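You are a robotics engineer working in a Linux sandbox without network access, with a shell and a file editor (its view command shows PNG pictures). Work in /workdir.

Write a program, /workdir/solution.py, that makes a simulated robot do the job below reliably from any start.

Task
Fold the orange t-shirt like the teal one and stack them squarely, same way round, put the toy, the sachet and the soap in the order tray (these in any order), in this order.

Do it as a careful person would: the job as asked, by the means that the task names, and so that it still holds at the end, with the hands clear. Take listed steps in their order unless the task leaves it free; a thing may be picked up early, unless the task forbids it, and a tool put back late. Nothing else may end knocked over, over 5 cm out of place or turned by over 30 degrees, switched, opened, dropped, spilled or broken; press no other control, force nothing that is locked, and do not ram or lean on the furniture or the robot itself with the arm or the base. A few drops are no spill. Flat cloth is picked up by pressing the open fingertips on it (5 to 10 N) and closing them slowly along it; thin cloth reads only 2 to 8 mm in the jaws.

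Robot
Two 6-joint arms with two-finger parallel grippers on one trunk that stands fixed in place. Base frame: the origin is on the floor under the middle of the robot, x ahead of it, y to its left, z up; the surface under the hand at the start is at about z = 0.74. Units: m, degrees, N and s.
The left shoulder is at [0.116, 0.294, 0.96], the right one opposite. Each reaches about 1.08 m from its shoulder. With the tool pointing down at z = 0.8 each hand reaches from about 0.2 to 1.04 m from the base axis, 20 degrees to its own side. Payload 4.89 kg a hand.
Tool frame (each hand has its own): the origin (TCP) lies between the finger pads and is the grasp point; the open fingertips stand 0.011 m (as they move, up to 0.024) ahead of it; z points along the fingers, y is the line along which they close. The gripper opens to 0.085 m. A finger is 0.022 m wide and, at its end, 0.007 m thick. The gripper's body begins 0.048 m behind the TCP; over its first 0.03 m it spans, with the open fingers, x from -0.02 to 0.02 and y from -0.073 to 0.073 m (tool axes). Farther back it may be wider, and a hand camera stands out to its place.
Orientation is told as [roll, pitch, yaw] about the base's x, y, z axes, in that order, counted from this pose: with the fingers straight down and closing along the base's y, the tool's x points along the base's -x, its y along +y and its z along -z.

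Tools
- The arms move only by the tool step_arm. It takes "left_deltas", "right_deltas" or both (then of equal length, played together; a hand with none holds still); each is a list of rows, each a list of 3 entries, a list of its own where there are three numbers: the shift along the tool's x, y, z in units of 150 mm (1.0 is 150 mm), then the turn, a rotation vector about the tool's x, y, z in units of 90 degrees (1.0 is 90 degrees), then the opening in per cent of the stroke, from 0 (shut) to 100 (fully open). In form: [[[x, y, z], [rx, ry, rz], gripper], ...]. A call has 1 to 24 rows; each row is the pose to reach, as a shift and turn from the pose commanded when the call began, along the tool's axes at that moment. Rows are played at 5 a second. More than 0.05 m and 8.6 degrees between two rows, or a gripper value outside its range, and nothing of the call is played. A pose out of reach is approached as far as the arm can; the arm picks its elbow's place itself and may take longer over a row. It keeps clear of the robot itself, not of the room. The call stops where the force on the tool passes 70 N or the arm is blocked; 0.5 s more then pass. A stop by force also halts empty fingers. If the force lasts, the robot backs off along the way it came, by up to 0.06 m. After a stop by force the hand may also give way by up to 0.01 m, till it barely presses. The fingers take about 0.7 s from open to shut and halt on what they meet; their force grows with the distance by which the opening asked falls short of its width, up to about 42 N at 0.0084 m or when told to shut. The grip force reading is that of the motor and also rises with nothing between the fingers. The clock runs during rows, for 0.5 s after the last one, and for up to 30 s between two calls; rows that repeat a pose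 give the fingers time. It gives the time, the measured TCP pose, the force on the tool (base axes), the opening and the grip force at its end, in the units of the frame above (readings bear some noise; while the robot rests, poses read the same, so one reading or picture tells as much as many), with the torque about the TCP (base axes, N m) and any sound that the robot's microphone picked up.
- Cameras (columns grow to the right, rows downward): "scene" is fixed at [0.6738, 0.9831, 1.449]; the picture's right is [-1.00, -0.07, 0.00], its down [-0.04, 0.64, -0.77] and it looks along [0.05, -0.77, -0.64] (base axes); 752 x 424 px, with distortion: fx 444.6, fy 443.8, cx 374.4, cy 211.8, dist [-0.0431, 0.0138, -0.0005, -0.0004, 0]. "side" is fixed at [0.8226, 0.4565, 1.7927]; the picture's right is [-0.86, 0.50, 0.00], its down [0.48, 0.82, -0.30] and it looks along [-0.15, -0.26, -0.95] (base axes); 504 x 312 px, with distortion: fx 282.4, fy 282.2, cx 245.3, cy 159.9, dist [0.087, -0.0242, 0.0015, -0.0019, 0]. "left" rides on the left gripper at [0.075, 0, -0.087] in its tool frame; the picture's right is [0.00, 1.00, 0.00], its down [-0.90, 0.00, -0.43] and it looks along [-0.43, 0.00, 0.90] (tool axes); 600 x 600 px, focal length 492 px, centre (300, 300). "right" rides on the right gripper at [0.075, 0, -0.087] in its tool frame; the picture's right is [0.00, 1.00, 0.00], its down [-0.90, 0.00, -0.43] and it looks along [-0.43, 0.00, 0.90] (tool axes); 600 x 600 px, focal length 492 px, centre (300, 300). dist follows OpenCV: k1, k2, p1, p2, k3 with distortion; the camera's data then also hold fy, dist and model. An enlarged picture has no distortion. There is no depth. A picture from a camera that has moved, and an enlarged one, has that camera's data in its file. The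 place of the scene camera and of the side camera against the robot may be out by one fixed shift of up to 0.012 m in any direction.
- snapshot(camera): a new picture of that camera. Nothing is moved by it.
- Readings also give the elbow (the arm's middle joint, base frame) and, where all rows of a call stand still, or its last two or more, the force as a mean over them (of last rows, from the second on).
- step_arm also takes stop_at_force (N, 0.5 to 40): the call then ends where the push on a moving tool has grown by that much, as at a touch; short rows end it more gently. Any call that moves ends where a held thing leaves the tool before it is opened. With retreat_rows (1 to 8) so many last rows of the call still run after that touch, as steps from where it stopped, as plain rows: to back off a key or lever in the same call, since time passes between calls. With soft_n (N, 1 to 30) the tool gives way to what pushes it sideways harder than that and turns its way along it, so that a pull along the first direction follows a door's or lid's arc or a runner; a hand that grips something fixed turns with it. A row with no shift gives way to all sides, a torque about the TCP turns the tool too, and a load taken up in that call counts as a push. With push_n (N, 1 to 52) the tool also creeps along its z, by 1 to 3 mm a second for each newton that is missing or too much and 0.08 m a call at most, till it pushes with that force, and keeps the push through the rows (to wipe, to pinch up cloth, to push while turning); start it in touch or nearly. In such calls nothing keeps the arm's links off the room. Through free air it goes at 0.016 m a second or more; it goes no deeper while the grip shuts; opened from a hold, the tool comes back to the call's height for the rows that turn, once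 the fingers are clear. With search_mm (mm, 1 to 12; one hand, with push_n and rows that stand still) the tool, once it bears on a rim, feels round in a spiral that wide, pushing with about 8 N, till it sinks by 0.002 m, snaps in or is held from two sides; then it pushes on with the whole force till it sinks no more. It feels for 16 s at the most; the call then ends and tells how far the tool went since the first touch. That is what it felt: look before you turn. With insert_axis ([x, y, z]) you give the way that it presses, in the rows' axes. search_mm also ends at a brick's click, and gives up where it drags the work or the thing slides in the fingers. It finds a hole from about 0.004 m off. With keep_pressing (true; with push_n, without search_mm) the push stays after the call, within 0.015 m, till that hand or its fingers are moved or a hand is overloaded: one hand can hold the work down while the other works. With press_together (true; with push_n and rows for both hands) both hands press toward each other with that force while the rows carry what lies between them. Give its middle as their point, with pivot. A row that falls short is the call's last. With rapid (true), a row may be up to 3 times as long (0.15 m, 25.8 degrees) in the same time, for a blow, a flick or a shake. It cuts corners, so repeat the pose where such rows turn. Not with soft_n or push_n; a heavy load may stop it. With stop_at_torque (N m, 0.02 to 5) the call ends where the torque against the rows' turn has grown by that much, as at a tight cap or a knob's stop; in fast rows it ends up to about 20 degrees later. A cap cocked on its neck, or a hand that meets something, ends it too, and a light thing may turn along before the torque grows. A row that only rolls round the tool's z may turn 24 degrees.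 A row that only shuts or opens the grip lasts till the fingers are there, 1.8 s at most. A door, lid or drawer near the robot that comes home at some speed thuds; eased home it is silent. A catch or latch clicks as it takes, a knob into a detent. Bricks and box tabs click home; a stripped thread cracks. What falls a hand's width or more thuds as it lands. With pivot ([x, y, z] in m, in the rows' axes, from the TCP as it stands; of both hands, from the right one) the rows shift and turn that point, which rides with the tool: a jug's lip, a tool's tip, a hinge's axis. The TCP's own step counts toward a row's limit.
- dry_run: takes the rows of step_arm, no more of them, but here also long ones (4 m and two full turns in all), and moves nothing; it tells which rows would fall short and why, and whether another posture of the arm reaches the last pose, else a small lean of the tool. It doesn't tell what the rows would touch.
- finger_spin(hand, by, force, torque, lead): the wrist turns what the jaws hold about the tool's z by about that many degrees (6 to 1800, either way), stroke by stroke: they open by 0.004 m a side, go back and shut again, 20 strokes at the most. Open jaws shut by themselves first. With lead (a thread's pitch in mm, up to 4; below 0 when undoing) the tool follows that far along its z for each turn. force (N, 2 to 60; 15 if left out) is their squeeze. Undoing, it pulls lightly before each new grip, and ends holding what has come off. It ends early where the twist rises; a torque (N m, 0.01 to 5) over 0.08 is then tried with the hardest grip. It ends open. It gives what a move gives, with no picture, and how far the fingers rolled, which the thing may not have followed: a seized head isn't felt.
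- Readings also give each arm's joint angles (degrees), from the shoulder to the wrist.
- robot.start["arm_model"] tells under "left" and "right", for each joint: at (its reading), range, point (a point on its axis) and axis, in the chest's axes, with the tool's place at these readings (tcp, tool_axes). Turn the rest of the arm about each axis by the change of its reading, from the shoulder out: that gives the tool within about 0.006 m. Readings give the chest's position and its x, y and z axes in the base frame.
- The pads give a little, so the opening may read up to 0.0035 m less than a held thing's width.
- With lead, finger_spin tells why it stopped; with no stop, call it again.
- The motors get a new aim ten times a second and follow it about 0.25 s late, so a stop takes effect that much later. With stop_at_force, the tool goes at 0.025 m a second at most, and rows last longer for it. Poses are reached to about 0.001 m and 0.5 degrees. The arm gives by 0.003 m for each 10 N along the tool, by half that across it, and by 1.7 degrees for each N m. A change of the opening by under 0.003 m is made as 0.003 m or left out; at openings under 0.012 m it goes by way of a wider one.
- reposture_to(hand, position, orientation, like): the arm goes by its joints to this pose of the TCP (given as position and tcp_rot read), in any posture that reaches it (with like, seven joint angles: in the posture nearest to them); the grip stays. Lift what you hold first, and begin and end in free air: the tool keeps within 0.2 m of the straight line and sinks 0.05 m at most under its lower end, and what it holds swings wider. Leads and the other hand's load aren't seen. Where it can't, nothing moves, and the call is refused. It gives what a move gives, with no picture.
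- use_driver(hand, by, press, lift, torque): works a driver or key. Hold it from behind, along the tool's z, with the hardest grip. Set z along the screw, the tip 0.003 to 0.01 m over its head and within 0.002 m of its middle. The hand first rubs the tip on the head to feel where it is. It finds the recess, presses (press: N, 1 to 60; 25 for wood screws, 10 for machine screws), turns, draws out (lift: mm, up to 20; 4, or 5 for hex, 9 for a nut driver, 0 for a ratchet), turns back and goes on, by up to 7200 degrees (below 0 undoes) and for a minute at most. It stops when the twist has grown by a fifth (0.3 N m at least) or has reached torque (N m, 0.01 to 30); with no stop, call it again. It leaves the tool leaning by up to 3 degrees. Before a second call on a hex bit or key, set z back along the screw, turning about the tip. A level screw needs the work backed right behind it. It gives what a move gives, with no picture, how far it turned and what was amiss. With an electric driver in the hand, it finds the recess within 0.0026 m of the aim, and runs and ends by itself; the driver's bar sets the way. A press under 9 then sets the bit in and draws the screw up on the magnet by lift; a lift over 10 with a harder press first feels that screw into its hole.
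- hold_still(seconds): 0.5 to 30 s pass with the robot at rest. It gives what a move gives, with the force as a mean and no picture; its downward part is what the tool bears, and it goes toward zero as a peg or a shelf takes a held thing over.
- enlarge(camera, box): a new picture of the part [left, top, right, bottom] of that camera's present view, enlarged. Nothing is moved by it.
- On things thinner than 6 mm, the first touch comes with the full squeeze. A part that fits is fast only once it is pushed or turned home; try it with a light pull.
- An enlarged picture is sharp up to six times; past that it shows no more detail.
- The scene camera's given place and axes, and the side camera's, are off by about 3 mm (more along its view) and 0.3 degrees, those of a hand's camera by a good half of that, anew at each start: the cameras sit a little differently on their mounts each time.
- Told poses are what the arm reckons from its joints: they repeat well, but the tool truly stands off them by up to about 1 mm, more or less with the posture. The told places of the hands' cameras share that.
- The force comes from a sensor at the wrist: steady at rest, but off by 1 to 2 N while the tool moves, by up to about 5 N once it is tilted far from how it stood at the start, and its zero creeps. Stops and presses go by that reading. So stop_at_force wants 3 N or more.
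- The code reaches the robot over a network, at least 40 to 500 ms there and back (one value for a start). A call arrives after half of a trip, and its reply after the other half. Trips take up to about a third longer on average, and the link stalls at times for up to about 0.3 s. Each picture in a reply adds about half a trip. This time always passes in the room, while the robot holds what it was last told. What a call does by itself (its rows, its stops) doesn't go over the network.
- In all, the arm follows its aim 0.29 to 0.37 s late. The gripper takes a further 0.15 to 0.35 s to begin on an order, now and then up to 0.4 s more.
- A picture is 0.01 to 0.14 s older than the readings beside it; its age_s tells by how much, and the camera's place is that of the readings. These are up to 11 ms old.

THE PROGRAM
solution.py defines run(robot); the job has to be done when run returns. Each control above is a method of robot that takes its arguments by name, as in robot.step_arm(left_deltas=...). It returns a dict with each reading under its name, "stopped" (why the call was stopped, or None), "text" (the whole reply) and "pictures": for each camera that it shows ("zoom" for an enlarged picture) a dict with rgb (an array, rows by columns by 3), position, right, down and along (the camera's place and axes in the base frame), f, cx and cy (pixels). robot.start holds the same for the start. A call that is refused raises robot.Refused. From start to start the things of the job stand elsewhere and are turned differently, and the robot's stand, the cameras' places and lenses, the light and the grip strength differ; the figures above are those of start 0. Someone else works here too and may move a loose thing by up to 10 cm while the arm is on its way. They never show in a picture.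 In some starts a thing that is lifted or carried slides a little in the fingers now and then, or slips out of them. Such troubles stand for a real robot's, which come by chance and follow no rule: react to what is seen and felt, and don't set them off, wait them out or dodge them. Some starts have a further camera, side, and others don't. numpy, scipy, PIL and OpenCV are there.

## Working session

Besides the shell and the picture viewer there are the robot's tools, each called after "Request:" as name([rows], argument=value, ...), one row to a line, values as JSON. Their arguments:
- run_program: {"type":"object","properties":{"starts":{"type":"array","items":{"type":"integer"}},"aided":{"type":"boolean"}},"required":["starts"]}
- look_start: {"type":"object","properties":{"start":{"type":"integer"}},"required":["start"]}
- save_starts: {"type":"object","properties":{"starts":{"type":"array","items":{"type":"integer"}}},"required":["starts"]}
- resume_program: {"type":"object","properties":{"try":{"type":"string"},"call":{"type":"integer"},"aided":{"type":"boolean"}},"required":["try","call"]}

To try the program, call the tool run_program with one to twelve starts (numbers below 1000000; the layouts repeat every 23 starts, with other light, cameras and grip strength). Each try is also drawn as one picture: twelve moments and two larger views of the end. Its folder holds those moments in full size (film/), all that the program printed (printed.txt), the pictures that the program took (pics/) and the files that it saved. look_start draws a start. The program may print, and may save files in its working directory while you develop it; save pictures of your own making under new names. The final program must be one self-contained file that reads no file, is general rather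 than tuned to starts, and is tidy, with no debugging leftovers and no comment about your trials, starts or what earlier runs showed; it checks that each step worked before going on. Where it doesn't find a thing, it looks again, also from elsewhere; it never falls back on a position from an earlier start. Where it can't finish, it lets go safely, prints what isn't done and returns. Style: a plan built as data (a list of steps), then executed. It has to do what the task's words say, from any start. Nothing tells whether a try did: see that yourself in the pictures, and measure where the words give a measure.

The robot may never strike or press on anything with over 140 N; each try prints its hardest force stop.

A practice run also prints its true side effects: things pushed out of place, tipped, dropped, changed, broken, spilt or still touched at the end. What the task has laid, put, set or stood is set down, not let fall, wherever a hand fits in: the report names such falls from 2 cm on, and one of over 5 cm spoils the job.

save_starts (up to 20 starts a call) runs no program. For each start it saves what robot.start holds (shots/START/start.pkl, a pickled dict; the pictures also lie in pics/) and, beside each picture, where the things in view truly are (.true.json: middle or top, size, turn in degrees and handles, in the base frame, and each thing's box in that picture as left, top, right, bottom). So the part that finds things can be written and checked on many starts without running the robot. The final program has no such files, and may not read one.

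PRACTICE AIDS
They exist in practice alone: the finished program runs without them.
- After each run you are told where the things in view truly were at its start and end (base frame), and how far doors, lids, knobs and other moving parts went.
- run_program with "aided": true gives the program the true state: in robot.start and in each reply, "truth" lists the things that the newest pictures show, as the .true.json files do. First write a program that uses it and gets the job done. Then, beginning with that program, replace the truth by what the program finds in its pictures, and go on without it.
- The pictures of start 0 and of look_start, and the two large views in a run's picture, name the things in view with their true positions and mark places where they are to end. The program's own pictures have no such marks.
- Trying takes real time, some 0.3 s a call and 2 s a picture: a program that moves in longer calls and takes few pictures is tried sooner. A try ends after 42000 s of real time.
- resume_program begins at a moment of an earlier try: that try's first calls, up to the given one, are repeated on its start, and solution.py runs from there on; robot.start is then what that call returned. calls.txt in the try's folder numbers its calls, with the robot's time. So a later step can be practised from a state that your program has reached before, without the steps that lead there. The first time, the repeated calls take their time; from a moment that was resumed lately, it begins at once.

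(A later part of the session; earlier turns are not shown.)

Request:
run_program(starts=[35,37,38,39,40,42,43,45,138,139,144,149])

```text
start 35: the program ran to its end; ended at 241 s after 156 calls; force stops 0; side effects: none; picture: runs/019_start35/film.png
truly, at the start (base frame, m): orange t-shirt middle [0.598, 0.016, 0.765], its own corners (two of the hem, then the upper outer ends) [[0.512, 0.009, 0.742], [0.598, -0.017, 0.754], [0.568, 0.114, 0.741], [0.588, -0.058, 0.741]], the middle of its top edge [0.657, 0.108, 0.743], 19% lying open; toy middle [0.779, 0.32, 0.753], turned 9.0 degrees; order tray top [0.944, 0.426, 0.744], turned -116.0 degrees; sachet middle [0.792, 0.488, 0.749], turned -10.0 degrees; soap middle [0.767, 0.4, 0.751], turned -2.0 degrees; folded teal t-shirt middle [0.58, 0.361, 0.771], turned -88.0 degrees; folded grey t-shirt middle [0.585, 0.367, 0.75], turned -91.0 degrees; green shorts middle [0.669, 0.77, 0.774], its own corners (two of the hem, then the upper outer ends) [[0.621, 0.781, 0.741], [0.627, 0.662, 0.741], [0.736, 0.65, 0.744], [0.761, 0.799, 0.743]], the middle of its top edge [0.69, 0.694, 0.741], 18% lying open
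truly, at the end (base frame, m): orange t-shirt middle [0.575, 0.364, 0.795], its own corners (two of the hem, then the upper outer ends) [[0.704, 0.441, 0.798], [0.684, 0.299, 0.792], [0.598, 0.409, 0.786], [0.62, 0.327, 0.81]], the middle of its top edge [0.691, 0.347, 0.792], 27% lying open; toy middle [0.901, 0.404, 0.757], turned -26.0 degrees; order tray top [0.945, 0.427, 0.744], turned -116.0 degrees; sachet middle [0.927, 0.475, 0.753], turned -25.0 degrees; soap middle [0.973, 0.411, 0.755], turned -26.0 degrees; folded teal t-shirt middle [0.58, 0.361, 0.771], turned -88.0 degrees; folded grey t-shirt middle [0.585, 0.367, 0.75], turned -91.0 degrees
put the sachet in the tray: the sachet did not come up
all done

start 37: the program ran to its end; ended at 279 s after 143 calls; force stops 0; side effects: none; picture: runs/019_start37/film.png
truly, at the start (base frame, m): orange t-shirt middle [0.572, -0.066, 0.765], its own corners (two of the hem, then the upper outer ends) [[0.486, -0.063, 0.742], [0.568, -0.099, 0.754], [0.554, 0.034, 0.741], [0.553, -0.138, 0.741]], the middle of its top edge [0.642, 0.018, 0.743], 19% lying open; toy middle [0.629, 0.232, 0.753], turned -8.0 degrees; order tray top [0.838, 0.202, 0.744], turned -103.0 degrees; sachet middle [0.651, 0.395, 0.749], turned -4.0 degrees; soap middle [0.625, 0.29, 0.751], turned -3.0 degrees; folded teal t-shirt middle [0.444, 0.237, 0.771], turned -87.0 degrees; folded grey t-shirt middle [0.449, 0.244, 0.75], turned -90.0 degrees; green shorts middle [0.519, 0.67, 0.774], its own corners (two of the hem, then the upper outer ends) [[0.471, 0.681, 0.741], [0.477, 0.562, 0.741], [0.586, 0.55, 0.744], [0.611, 0.699, 0.743]], the middle of its top edge [0.54, 0.594, 0.741], 18%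 lying open; order tray middle [0.838, 0.202, 0.757], turned -103.0 degrees
truly, at the end (base frame, m): orange t-shirt middle [0.437, 0.233, 0.795], its own corners (two of the hem, then the upper outer ends) [[0.567, 0.313, 0.789], [0.565, 0.186, 0.788], [0.469, 0.278, 0.794], [0.476, 0.183, 0.799]], the middle of its top edge [0.549, 0.225, 0.793], 28% lying open; toy middle [0.803, 0.174, 0.757], turned -14.0 degrees; order tray top [0.838, 0.204, 0.744], turned -104.0 degrees; sachet middle [0.814, 0.248, 0.753], turned -14.0 degrees; soap middle [0.872, 0.196, 0.755], turned -14.0 degrees; folded teal t-shirt middle [0.443, 0.237, 0.771], turned -87.0 degrees; folded grey t-shirt middle [0.449, 0.244, 0.75], turned -90.0 degrees
all done

start 38: the program ran to its end; ended at 247 s after 145 calls; force stops 0; side effects: none; picture: runs/019_start38/film.png
truly, at the start (base frame, m): orange t-shirt middle [0.571, -0.07, 0.765], its own corners (two of the hem, then the upper outer ends) [[0.486, -0.057, 0.742], [0.564, -0.102, 0.754], [0.566, 0.032, 0.741], [0.544, -0.14, 0.741]], the middle of its top edge [0.651, 0.005, 0.743], 19% lying open; toy middle [0.615, 0.2, 0.753], turned -1.0 degrees; order tray top [0.8, 0.252, 0.744], turned -89.0 degrees; sachet middle [0.624, 0.382, 0.749], turned -7.0 degrees; soap middle [0.622, 0.296, 0.751], turned -17.0 degrees; folded teal t-shirt middle [0.422, 0.229, 0.771], turned -97.0 degrees; folded grey t-shirt middle [0.428, 0.234, 0.75], turned -99.0 degrees; green shorts middle [0.519, 0.67, 0.774], its own corners (two of the hem, then the upper outer ends) [[0.471, 0.681, 0.741], [0.477, 0.562, 0.741], [0.586, 0.55, 0.744], [0.611, 0.699, 0.743]], the middle of its top edge [0.54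, 0.594, 0.741], 18% lying open; order tray middle [0.8, 0.252, 0.757], turned -89.0 degrees
truly, at the end (base frame, m): orange t-shirt middle [0.408, 0.224, 0.792], its own corners (two of the hem, then the upper outer ends) [[0.558, 0.275, 0.792], [0.527, 0.114, 0.792], [0.428, 0.267, 0.788], [0.43, 0.168, 0.798]], the middle of its top edge [0.519, 0.207, 0.787], 29% lying open; toy middle [0.767, 0.206, 0.757], turned 1.0 degrees; order tray top [0.799, 0.25, 0.744], turned -89.0 degrees; sachet middle [0.764, 0.283, 0.753], turned 1.0 degrees; soap middle [0.833, 0.247, 0.755], turned 1.0 degrees; folded teal t-shirt middle [0.421, 0.229, 0.771], turned -97.0 degrees; folded grey t-shirt middle [0.428, 0.234, 0.75], turned -99.0 degrees; order tray middle [0.799, 0.25, 0.757], turned -89.0 degrees
all done

start 39: the program ran to its end; ended at 327 s after 159 calls; force stops 0; side effects: none; picture: runs/019_start39/film.png
truly, at the start (base frame, m): orange t-shirt middle [0.447, -0.042, 0.765], its own corners (two of the hem, then the upper outer ends) [[0.363, -0.057, 0.742], [0.451, -0.074, 0.754], [0.408, 0.053, 0.741], [0.445, -0.116, 0.741]], the middle of its top edge [0.498, 0.056, 0.743], 19% lying open; toy middle [0.575, 0.27, 0.753], turned 2.0 degrees; order tray top [0.711, 0.348, 0.744], turned -94.0 degrees; sachet middle [0.575, 0.44, 0.749], turned -7.0 degrees; soap middle [0.571, 0.326, 0.751], turned 9.0 degrees; folded teal t-shirt middle [0.379, 0.329, 0.771], turned -94.0 degrees; folded grey t-shirt middle [0.385, 0.334, 0.75], turned -97.0 degrees; green shorts middle [0.469, 0.72, 0.774], its own corners (two of the hem, then the upper outer ends) [[0.421, 0.731, 0.741], [0.427, 0.612, 0.741], [0.536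, 0.6, 0.744], [0.561, 0.749, 0.743]], the middle of its top edge [0.49, 0.644, 0.741], 18% lying open; order tray middle [0.711, 0.348, 0.757], turned -94.0 degrees
truly, at the end (base frame, m): orange t-shirt middle [0.366, 0.334, 0.796], its own corners (two of the hem, then the upper outer ends) [[0.501, 0.408, 0.792], [0.479, 0.266, 0.79], [0.39, 0.394, 0.798], [0.389, 0.28, 0.805]], the middle of its top edge [0.479, 0.33, 0.795], 27% lying open; toy middle [0.681, 0.309, 0.757], turned -4.0 degrees; order tray top [0.711, 0.348, 0.744], turned -94.0 degrees; sachet middle [0.678, 0.385, 0.753], turned -4.0 degrees; soap middle [0.744, 0.343, 0.755], turned -4.0 degrees; folded teal t-shirt middle [0.378, 0.329, 0.771], turned -94.0 degrees; folded grey t-shirt middle [0.385, 0.334, 0.75], turned -97.0 degrees; order tray middle [0.711, 0.348, 0.757], turned -94.0 degrees
put the toy in the tray: the toy did not come up
all done

start 40: the program ran to its end; ended at 660 s after 298 calls; force stops 0; side effects: none; picture: runs/019_start40/film.png
truly, at the start (base frame, m): orange t-shirt middle [0.668, -0.079, 0.765], its own corners (two of the hem, then the upper outer ends) [[0.583, -0.072, 0.742], [0.664, -0.111, 0.754], [0.655, 0.022, 0.741], [0.647, -0.15, 0.741]], the middle of its top edge [0.742, 0.003, 0.743], 19% lying open; toy middle [0.827, 0.184, 0.753], turned -13.0 degrees; order tray top [1.028, 0.218, 0.744], turned -54.0 degrees; sachet middle [0.827, 0.39, 0.749], turned 4.0 degrees; soap middle [0.829, 0.283, 0.751], turned -12.0 degrees; folded teal t-shirt middle [0.636, 0.253, 0.771], turned -85.0 degrees; folded grey t-shirt middle [0.641, 0.259, 0.75], turned -87.0 degrees
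truly, at the end (base frame, m): orange t-shirt middle [0.633, 0.248, 0.793], its own corners (two of the hem, then the upper outer ends) [[0.747, 0.332, 0.785], [0.764, 0.179, 0.803], [0.691, 0.29, 0.787], [0.677, 0.204, 0.795]], the middle of its top edge [0.745, 0.25, 0.792], 28% lying open; toy middle [0.975, 0.214, 0.757], turned -54.0 degrees; order tray top [1.026, 0.217, 0.744], turned -54.0 degrees; sachet middle [1.032, 0.266, 0.753], turned -54.0 degrees; soap middle [1.042, 0.189, 0.755], turned -55.0 degrees; folded teal t-shirt middle [0.636, 0.253, 0.771], turned -85.0 degrees; folded grey t-shirt middle [0.641, 0.259, 0.75], turned -87.0 degrees
fold it in half: a side of the shirt is not where it should be
fold its near side in: a side of the shirt is not where it should be
lay the orange shirt on its front and fold its far side in: a side of the shirt is not where it should be
all done

start 42: the program ran to its end; ended at 334 s after 173 calls; force stops 0; side effects: none; picture: runs/019_start42/film.png
truly, at the start (base frame, m): orange t-shirt middle [0.861, 0.008, 0.765], its own corners (two of the hem, then the upper outer ends) [[0.778, -0.015, 0.742], [0.867, -0.025, 0.754], [0.814, 0.099, 0.741], [0.864, -0.067, 0.741]], the middle of its top edge [0.903, 0.109, 0.743], 19% lying open; toy middle [0.924, 0.245, 0.753], turned 18.0 degrees; order tray top [1.08, 0.309, 0.744], turned -113.0 degrees; sachet middle [0.936, 0.451, 0.749], turned -8.0 degrees; soap middle [0.921, 0.34, 0.751], turned -23.0 degrees; folded teal t-shirt middle [0.72, 0.327, 0.771], turned -91.0 degrees; folded grey t-shirt middle [0.725, 0.333, 0.75], turned -94.0 degrees
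truly, at the end (base frame, m): orange t-shirt middle [0.71, 0.321, 0.794], its own corners (two of the hem, then the upper outer ends) [[0.848, 0.38, 0.799], [0.842, 0.244, 0.79], [0.757, 0.347, 0.787], [0.733, 0.259, 0.798]], the middle of its top edge [0.816, 0.323, 0.79], 28% lying open; toy middle [1.033, 0.281, 0.757], turned -21.0 degrees; order tray top [1.077, 0.306, 0.744], turned -112.0 degrees; sachet middle [1.055, 0.35, 0.753], turned -23.0 degrees; soap middle [1.103, 0.292, 0.755], turned -23.0 degrees; folded teal t-shirt middle [0.719, 0.327, 0.771], turned -91.0 degrees; folded grey t-shirt middle [0.725, 0.333, 0.75], turned -94.0 degrees
all done

start 43: the program ran to its end; ended at 1117 s after 487 calls; force stops 0; side effects: none; picture: runs/019_start43/film.png
truly, at the start (base frame, m): orange t-shirt middle [0.728, -0.121, 0.765], its own corners (two of the hem, then the upper outer ends) [[0.642, -0.122, 0.742], [0.726, -0.153, 0.754], [0.705, -0.021, 0.741], [0.712, -0.194, 0.741]], the middle of its top edge [0.793, -0.033, 0.743], 19% lying open; toy middle [0.825, 0.273, 0.753], turned 2.0 degrees; order tray top [0.952, 0.326, 0.744], turned -91.0 degrees; sachet middle [0.825, 0.428, 0.749], turned 6.0 degrees; soap middle [0.826, 0.329, 0.751], turned -7.0 degrees; folded teal t-shirt middle [0.628, 0.326, 0.771], turned -78.0 degrees; folded grey t-shirt middle [0.632, 0.333, 0.75], turned -80.0 degrees
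truly, at the end (base frame, m): orange t-shirt middle [0.736, -0.109, 0.745], its own corners (two of the hem, then the upper outer ends) [[0.583, -0.343, 0.743], [0.801, -0.353, 0.746], [0.715, 0.001, 0.747], [0.508, 0.011, 0.745]], the middle of its top edge [0.782, 0.102, 0.742], 74% lying open; toy middle [0.918, 0.279, 0.757], turned 0.0 degrees; order tray top [0.951, 0.323, 0.744], turned -90.0 degrees; sachet middle [0.916, 0.356, 0.753], turned 0.0 degrees; soap middle [0.984, 0.319, 0.755], turned 0.0 degrees; folded teal t-shirt middle [0.627, 0.326, 0.771], turned -78.0 degrees; folded grey t-shirt middle [0.632, 0.333, 0.75], turned -80.0 degrees
lay the orange shirt on its front and fold its far side in: a side of the shirt is not where it should be
not done: lay the orange shirt on its front and fold its far side in; fold its near side in; fold it in half; stack it on the teal shirt

start 45: the program ran to its end; ended at 312 s after 176 calls; force stops 0; side effects: none; picture: runs/019_start45/film.png
truly, at the start (base frame, m): orange t-shirt middle [0.677, -0.059, 0.765], its own corners (two of the hem, then the upper outer ends) [[0.593, -0.078, 0.742], [0.682, -0.091, 0.754], [0.634, 0.034, 0.741], [0.677, -0.133, 0.741]], the middle of its top edge [0.722, 0.041, 0.743], 19% lying open; toy middle [0.84, 0.197, 0.753], turned -18.0 degrees; order tray top [1.044, 0.29, 0.744], turned -74.0 degrees; sachet middle [0.858, 0.376, 0.749], turned -30.0 degrees; soap middle [0.854, 0.295, 0.751], turned -11.0 degrees; folded teal t-shirt middle [0.637, 0.294, 0.771], turned -87.0 degrees; folded grey t-shirt middle [0.643, 0.301, 0.75], turned -90.0 degrees; green shorts middle [0.719, 0.67, 0.774], its own corners (two of the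 hem, then the upper outer ends) [[0.671, 0.681, 0.741], [0.676, 0.562, 0.741], [0.786, 0.55, 0.744], [0.811, 0.699, 0.743]], the middle of its top edge [0.74, 0.594, 0.741], 18% lying open
truly, at the end (base frame, m): orange t-shirt middle [0.637, 0.287, 0.795], its own corners (two of the hem, then the upper outer ends) [[0.765, 0.371, 0.784], [0.754, 0.21, 0.791], [0.659, 0.332, 0.799], [0.681, 0.234, 0.798]], the middle of its top edge [0.752, 0.275, 0.788], 27% lying open; toy middle [1.025, 0.235, 0.757], turned 18.0 degrees; order tray top [1.044, 0.284, 0.744], turned -72.0 degrees; sachet middle [1.002, 0.306, 0.753], turned 18.0 degrees; soap middle [1.077, 0.289, 0.755], turned 18.0 degrees; folded teal t-shirt middle [0.637, 0.294, 0.771], turned -87.0 degrees; folded grey t-shirt middle [0.643, 0.301, 0.75], turned -90.0 degrees
all done

start 138: the program ran to its end; ended at 260 s after 138 calls; force stops 0; side effects: none; picture: runs/019_start138/film.png
truly, at the start (base frame, m): orange t-shirt middle [0.605, 0.025, 0.765], its own corners (two of the hem, then the upper outer ends) [[0.521, 0.04, 0.742], [0.597, -0.007, 0.754], [0.602, 0.127, 0.741], [0.576, -0.044, 0.741]], the middle of its top edge [0.686, 0.099, 0.743], 19% lying open; toy middle [0.784, 0.342, 0.753], turned 2.0 degrees; order tray top [0.928, 0.478, 0.744], turned -66.0 degrees; sachet middle [0.765, 0.548, 0.749], turned 30.0 degrees; soap middle [0.777, 0.44, 0.751], turned -22.0 degrees; folded teal t-shirt middle [0.56, 0.447, 0.771], turned -87.0 degrees; folded grey t-shirt middle [0.565, 0.454, 0.75], turned -90.0 degrees
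truly, at the end (base frame, m): orange t-shirt middle [0.553, 0.447, 0.793], its own corners (two of the hem, then the upper outer ends) [[0.676, 0.53, 0.788], [0.694, 0.373, 0.791], [0.576, 0.48, 0.787], [0.589, 0.412, 0.797]], the middle of its top edge [0.665, 0.458, 0.788], 30% lying open; toy middle [0.919, 0.431, 0.757], turned 24.0 degrees; order tray top [0.928, 0.478, 0.744], turned -66.0 degrees; sachet middle [0.883, 0.497, 0.753], turned 24.0 degrees; soap middle [0.96, 0.491, 0.755], turned 23.0 degrees; folded teal t-shirt middle [0.559, 0.447, 0.771], turned -87.0 degrees; folded grey t-shirt middle [0.565, 0.453, 0.75], turned -90.0 degrees
all done

start 139: the program ran to its end; ended at 320 s after 166 calls; force stops 0; side effects: none; picture: runs/019_start139/film.png
truly, at the start (base frame, m): orange t-shirt middle [0.77, -0.067, 0.765], its own corners (two of the hem, then the upper outer ends) [[0.684, -0.07, 0.742], [0.769, -0.1, 0.754], [0.744, 0.032, 0.741], [0.757, -0.14, 0.741]], the middle of its top edge [0.833, 0.023, 0.743], 19% lying open; toy middle [0.916, 0.184, 0.753], turned 28.0 degrees; order tray top [1.086, 0.224, 0.744], turned -107.0 degrees; sachet middle [0.966, 0.386, 0.749], turned -8.0 degrees; soap middle [0.921, 0.301, 0.751], turned 6.0 degrees; folded teal t-shirt middle [0.719, 0.271, 0.771], turned -87.0 degrees; folded grey t-shirt middle [0.724, 0.278, 0.75], turned -90.0 degrees
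truly, at the end (base frame, m): orange t-shirt middle [0.711, 0.266, 0.793], its own corners (two of the hem, then the upper outer ends) [[0.841, 0.316, 0.788], [0.847, 0.162, 0.777], [0.766, 0.308, 0.791], [0.741, 0.209, 0.8]], the middle of its top edge [0.814, 0.294, 0.789], 28% lying open; toy middle [1.043, 0.197, 0.757], turned -17.0 degrees; order tray top [1.083, 0.226, 0.744], turned -107.0 degrees; sachet middle [1.06, 0.27, 0.753], turned -17.0 degrees; soap middle [1.111, 0.215, 0.755], turned -17.0 degrees; folded teal t-shirt middle [0.719, 0.271, 0.771], turned -87.0 degrees; folded grey t-shirt middle [0.724, 0.278, 0.75], turned -90.0 degrees
all done

start 144: the program ran to its end; ended at 244 s after 151 calls; force stops 0; side effects: none; picture: runs/019_start144/film.png
truly, at the start (base frame, m): orange t-shirt middle [0.739, 0.023, 0.765], its own corners (two of the hem, then the upper outer ends) [[0.661, -0.013, 0.742], [0.751, -0.008, 0.754], [0.678, 0.105, 0.741], [0.755, -0.05, 0.741]], the middle of its top edge [0.763, 0.13, 0.743], 19% lying open; toy middle [0.839, 0.334, 0.753], turned 9.0 degrees; order tray top [0.994, 0.351, 0.744], turned -72.0 degrees; sachet middle [0.867, 0.554, 0.749], turned -9.0 degrees; soap middle [0.844, 0.436, 0.751], turned 4.0 degrees; folded teal t-shirt middle [0.631, 0.452, 0.771], turned -95.0 degrees; folded grey t-shirt middle [0.637, 0.458, 0.75], turned -97.0 degrees
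truly, at the end (base frame, m): orange t-shirt middle [0.632, 0.442, 0.795], its own corners (two of the hem, then the upper outer ends) [[0.769, 0.511, 0.783], [0.739, 0.355, 0.784], [0.669, 0.461, 0.79], [0.681, 0.384, 0.811]], the middle of its top edge [0.745, 0.405, 0.788], 27% lying open; toy middle [0.982, 0.298, 0.757], turned 18.0 degrees; order tray top [0.994, 0.348, 0.744], turned -72.0 degrees; sachet middle [0.95, 0.368, 0.753], turned 18.0 degrees; soap middle [1.026, 0.355, 0.755], turned 19.0 degrees; folded teal t-shirt middle [0.631, 0.452, 0.771], turned -95.0 degrees; folded grey t-shirt middle [0.637, 0.458, 0.75], turned -97.0 degrees
all done

start 149: the program ran to its end; ended at 1047 s after 482 calls; force stops 0; side effects: none; picture: runs/019_start149/film.png
truly, at the start (base frame, m): orange t-shirt middle [0.671, 0.003, 0.765], its own corners (two of the hem, then the upper outer ends) [[0.589, 0.029, 0.742], [0.659, -0.028, 0.754], [0.681, 0.105, 0.741], [0.633, -0.062, 0.741]], the middle of its top edge [0.761, 0.065, 0.743], 19% lying open; toy middle [0.77, 0.266, 0.753], turned 9.0 degrees; order tray top [0.929, 0.287, 0.744], turned -75.0 degrees; sachet middle [0.814, 0.442, 0.749], turned -3.0 degrees; soap middle [0.77, 0.352, 0.751], turned -3.0 degrees; folded teal t-shirt middle [0.58, 0.357, 0.771], turned -87.0 degrees; folded grey t-shirt middle [0.585, 0.364, 0.75], turned -90.0 degrees; green shorts middle [0.669, 0.72, 0.774], its own corners (two of the hem, then the upper outer ends) [[0.621, 0.731, 0.741], [0.627, 0.612, 0.741], [0.736, 0.6, 0.744], [0.761, 0.749, 0.743]], the middle of its top edge [0.69, 0.644, 0.741], 18% lying open
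truly, at the end (base frame, m): orange t-shirt middle [0.697, -0.189, 0.749], its own corners (two of the hem, then the upper outer ends) [[0.443, -0.286, 0.747], [0.556, -0.115, 0.742], [0.88, -0.149, 0.747], [0.68, -0.341, 0.747]], the middle of its top edge [0.855, -0.223, 0.758], 60% lying open; toy middle [0.913, 0.236, 0.757], turned 15.0 degrees; order tray top [0.929, 0.285, 0.744], turned -75.0 degrees; sachet middle [0.886, 0.308, 0.753], turned 15.0 degrees; soap middle [0.964, 0.292, 0.755], turned 15.0 degrees; folded teal t-shirt middle [0.58, 0.357, 0.771], turned -87.0 degrees; folded grey t-shirt middle [0.585, 0.364, 0.75], turned -90.0 degrees
fold it in half: a side of the shirt is not where it should be
fold its near side in: a side of the shirt is not where it should be
lay the orange shirt on its front and fold its far side in: a side of the shirt is not where it should be
fold it in half: a side of the shirt is not where it should be
fold its near side in: a side of the shirt is not where it should be
lay the orange shirt on its front and fold its far side in: a side of the shirt is not where it should be
not done: lay the orange shirt on its front and fold its far side in; fold its near side in; fold it in half; stack it on the teal shirt
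```

```bash
cd /workdir; ls; ls dev | head -100; ls runs | tail -30; wc -l solution.py src/*.py
```

```text
__pycache__
dev
pics
runs
shots
solution.py
src
src_009
src_010
src_012
src_013
src_014
src_015
src_016
src_017
src_018
src_019
start0
big.py
build.sh
cs.py
devkit.py
e1.py
e10.py
e11.py
e2.py
e3.py
e4.py
e5.py
e6.py
e7.py
e8.py
e9.py
ends018.txt
env.py
fin.py
final.sh
hem.py
kin.py
lib0.py
looks.py
m.png
m3.py
m3b.py
m5.py
m_left.png
m_right.png
mock.py
mont.py
mont2.py
pk.py
pk2.py
rd.py
rd12.py
sc.py
seq.py
so.py
so2.py
solution_018.py
solution_019.py
stick.py
stk.py
stk2.py
t.png
t1.png
t1.py
t10.py
t11.py
t12.py
t13.py
t14.py
t15.py
t16.py
t2.png
t2.py
t3.py
t4.py
t5.py
t6.py
t7.py
t8.py
t9.py
tile.py
tops.py
vis0.py
vt.py
zc.py
017_start120
017_start121
017_start122
017_start123
017_start124
017_start125
017_start126
018_start12
018_start13
018_start14
018_start15
018_start16
018_start17
018_start18
018_start19
018_start20
018_start21
018_start22
019_start138
019_start139
019_start144
019_start149
019_start35
019_start37
019_start38
019_start39
019_start40
019_start42
019_start43
019_start45
  1524 solution.py
   319 src/a_core.py
    67 src/b_boxes.py
   151 src/b_cloth.py
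   264 src/c_hands.py
    51 src/d_eyes.py
   265 src/e_open.py
   199 src/f_fold.py
   135 src/g_things.py
    87 src/h_plan.py
  3062 total
```

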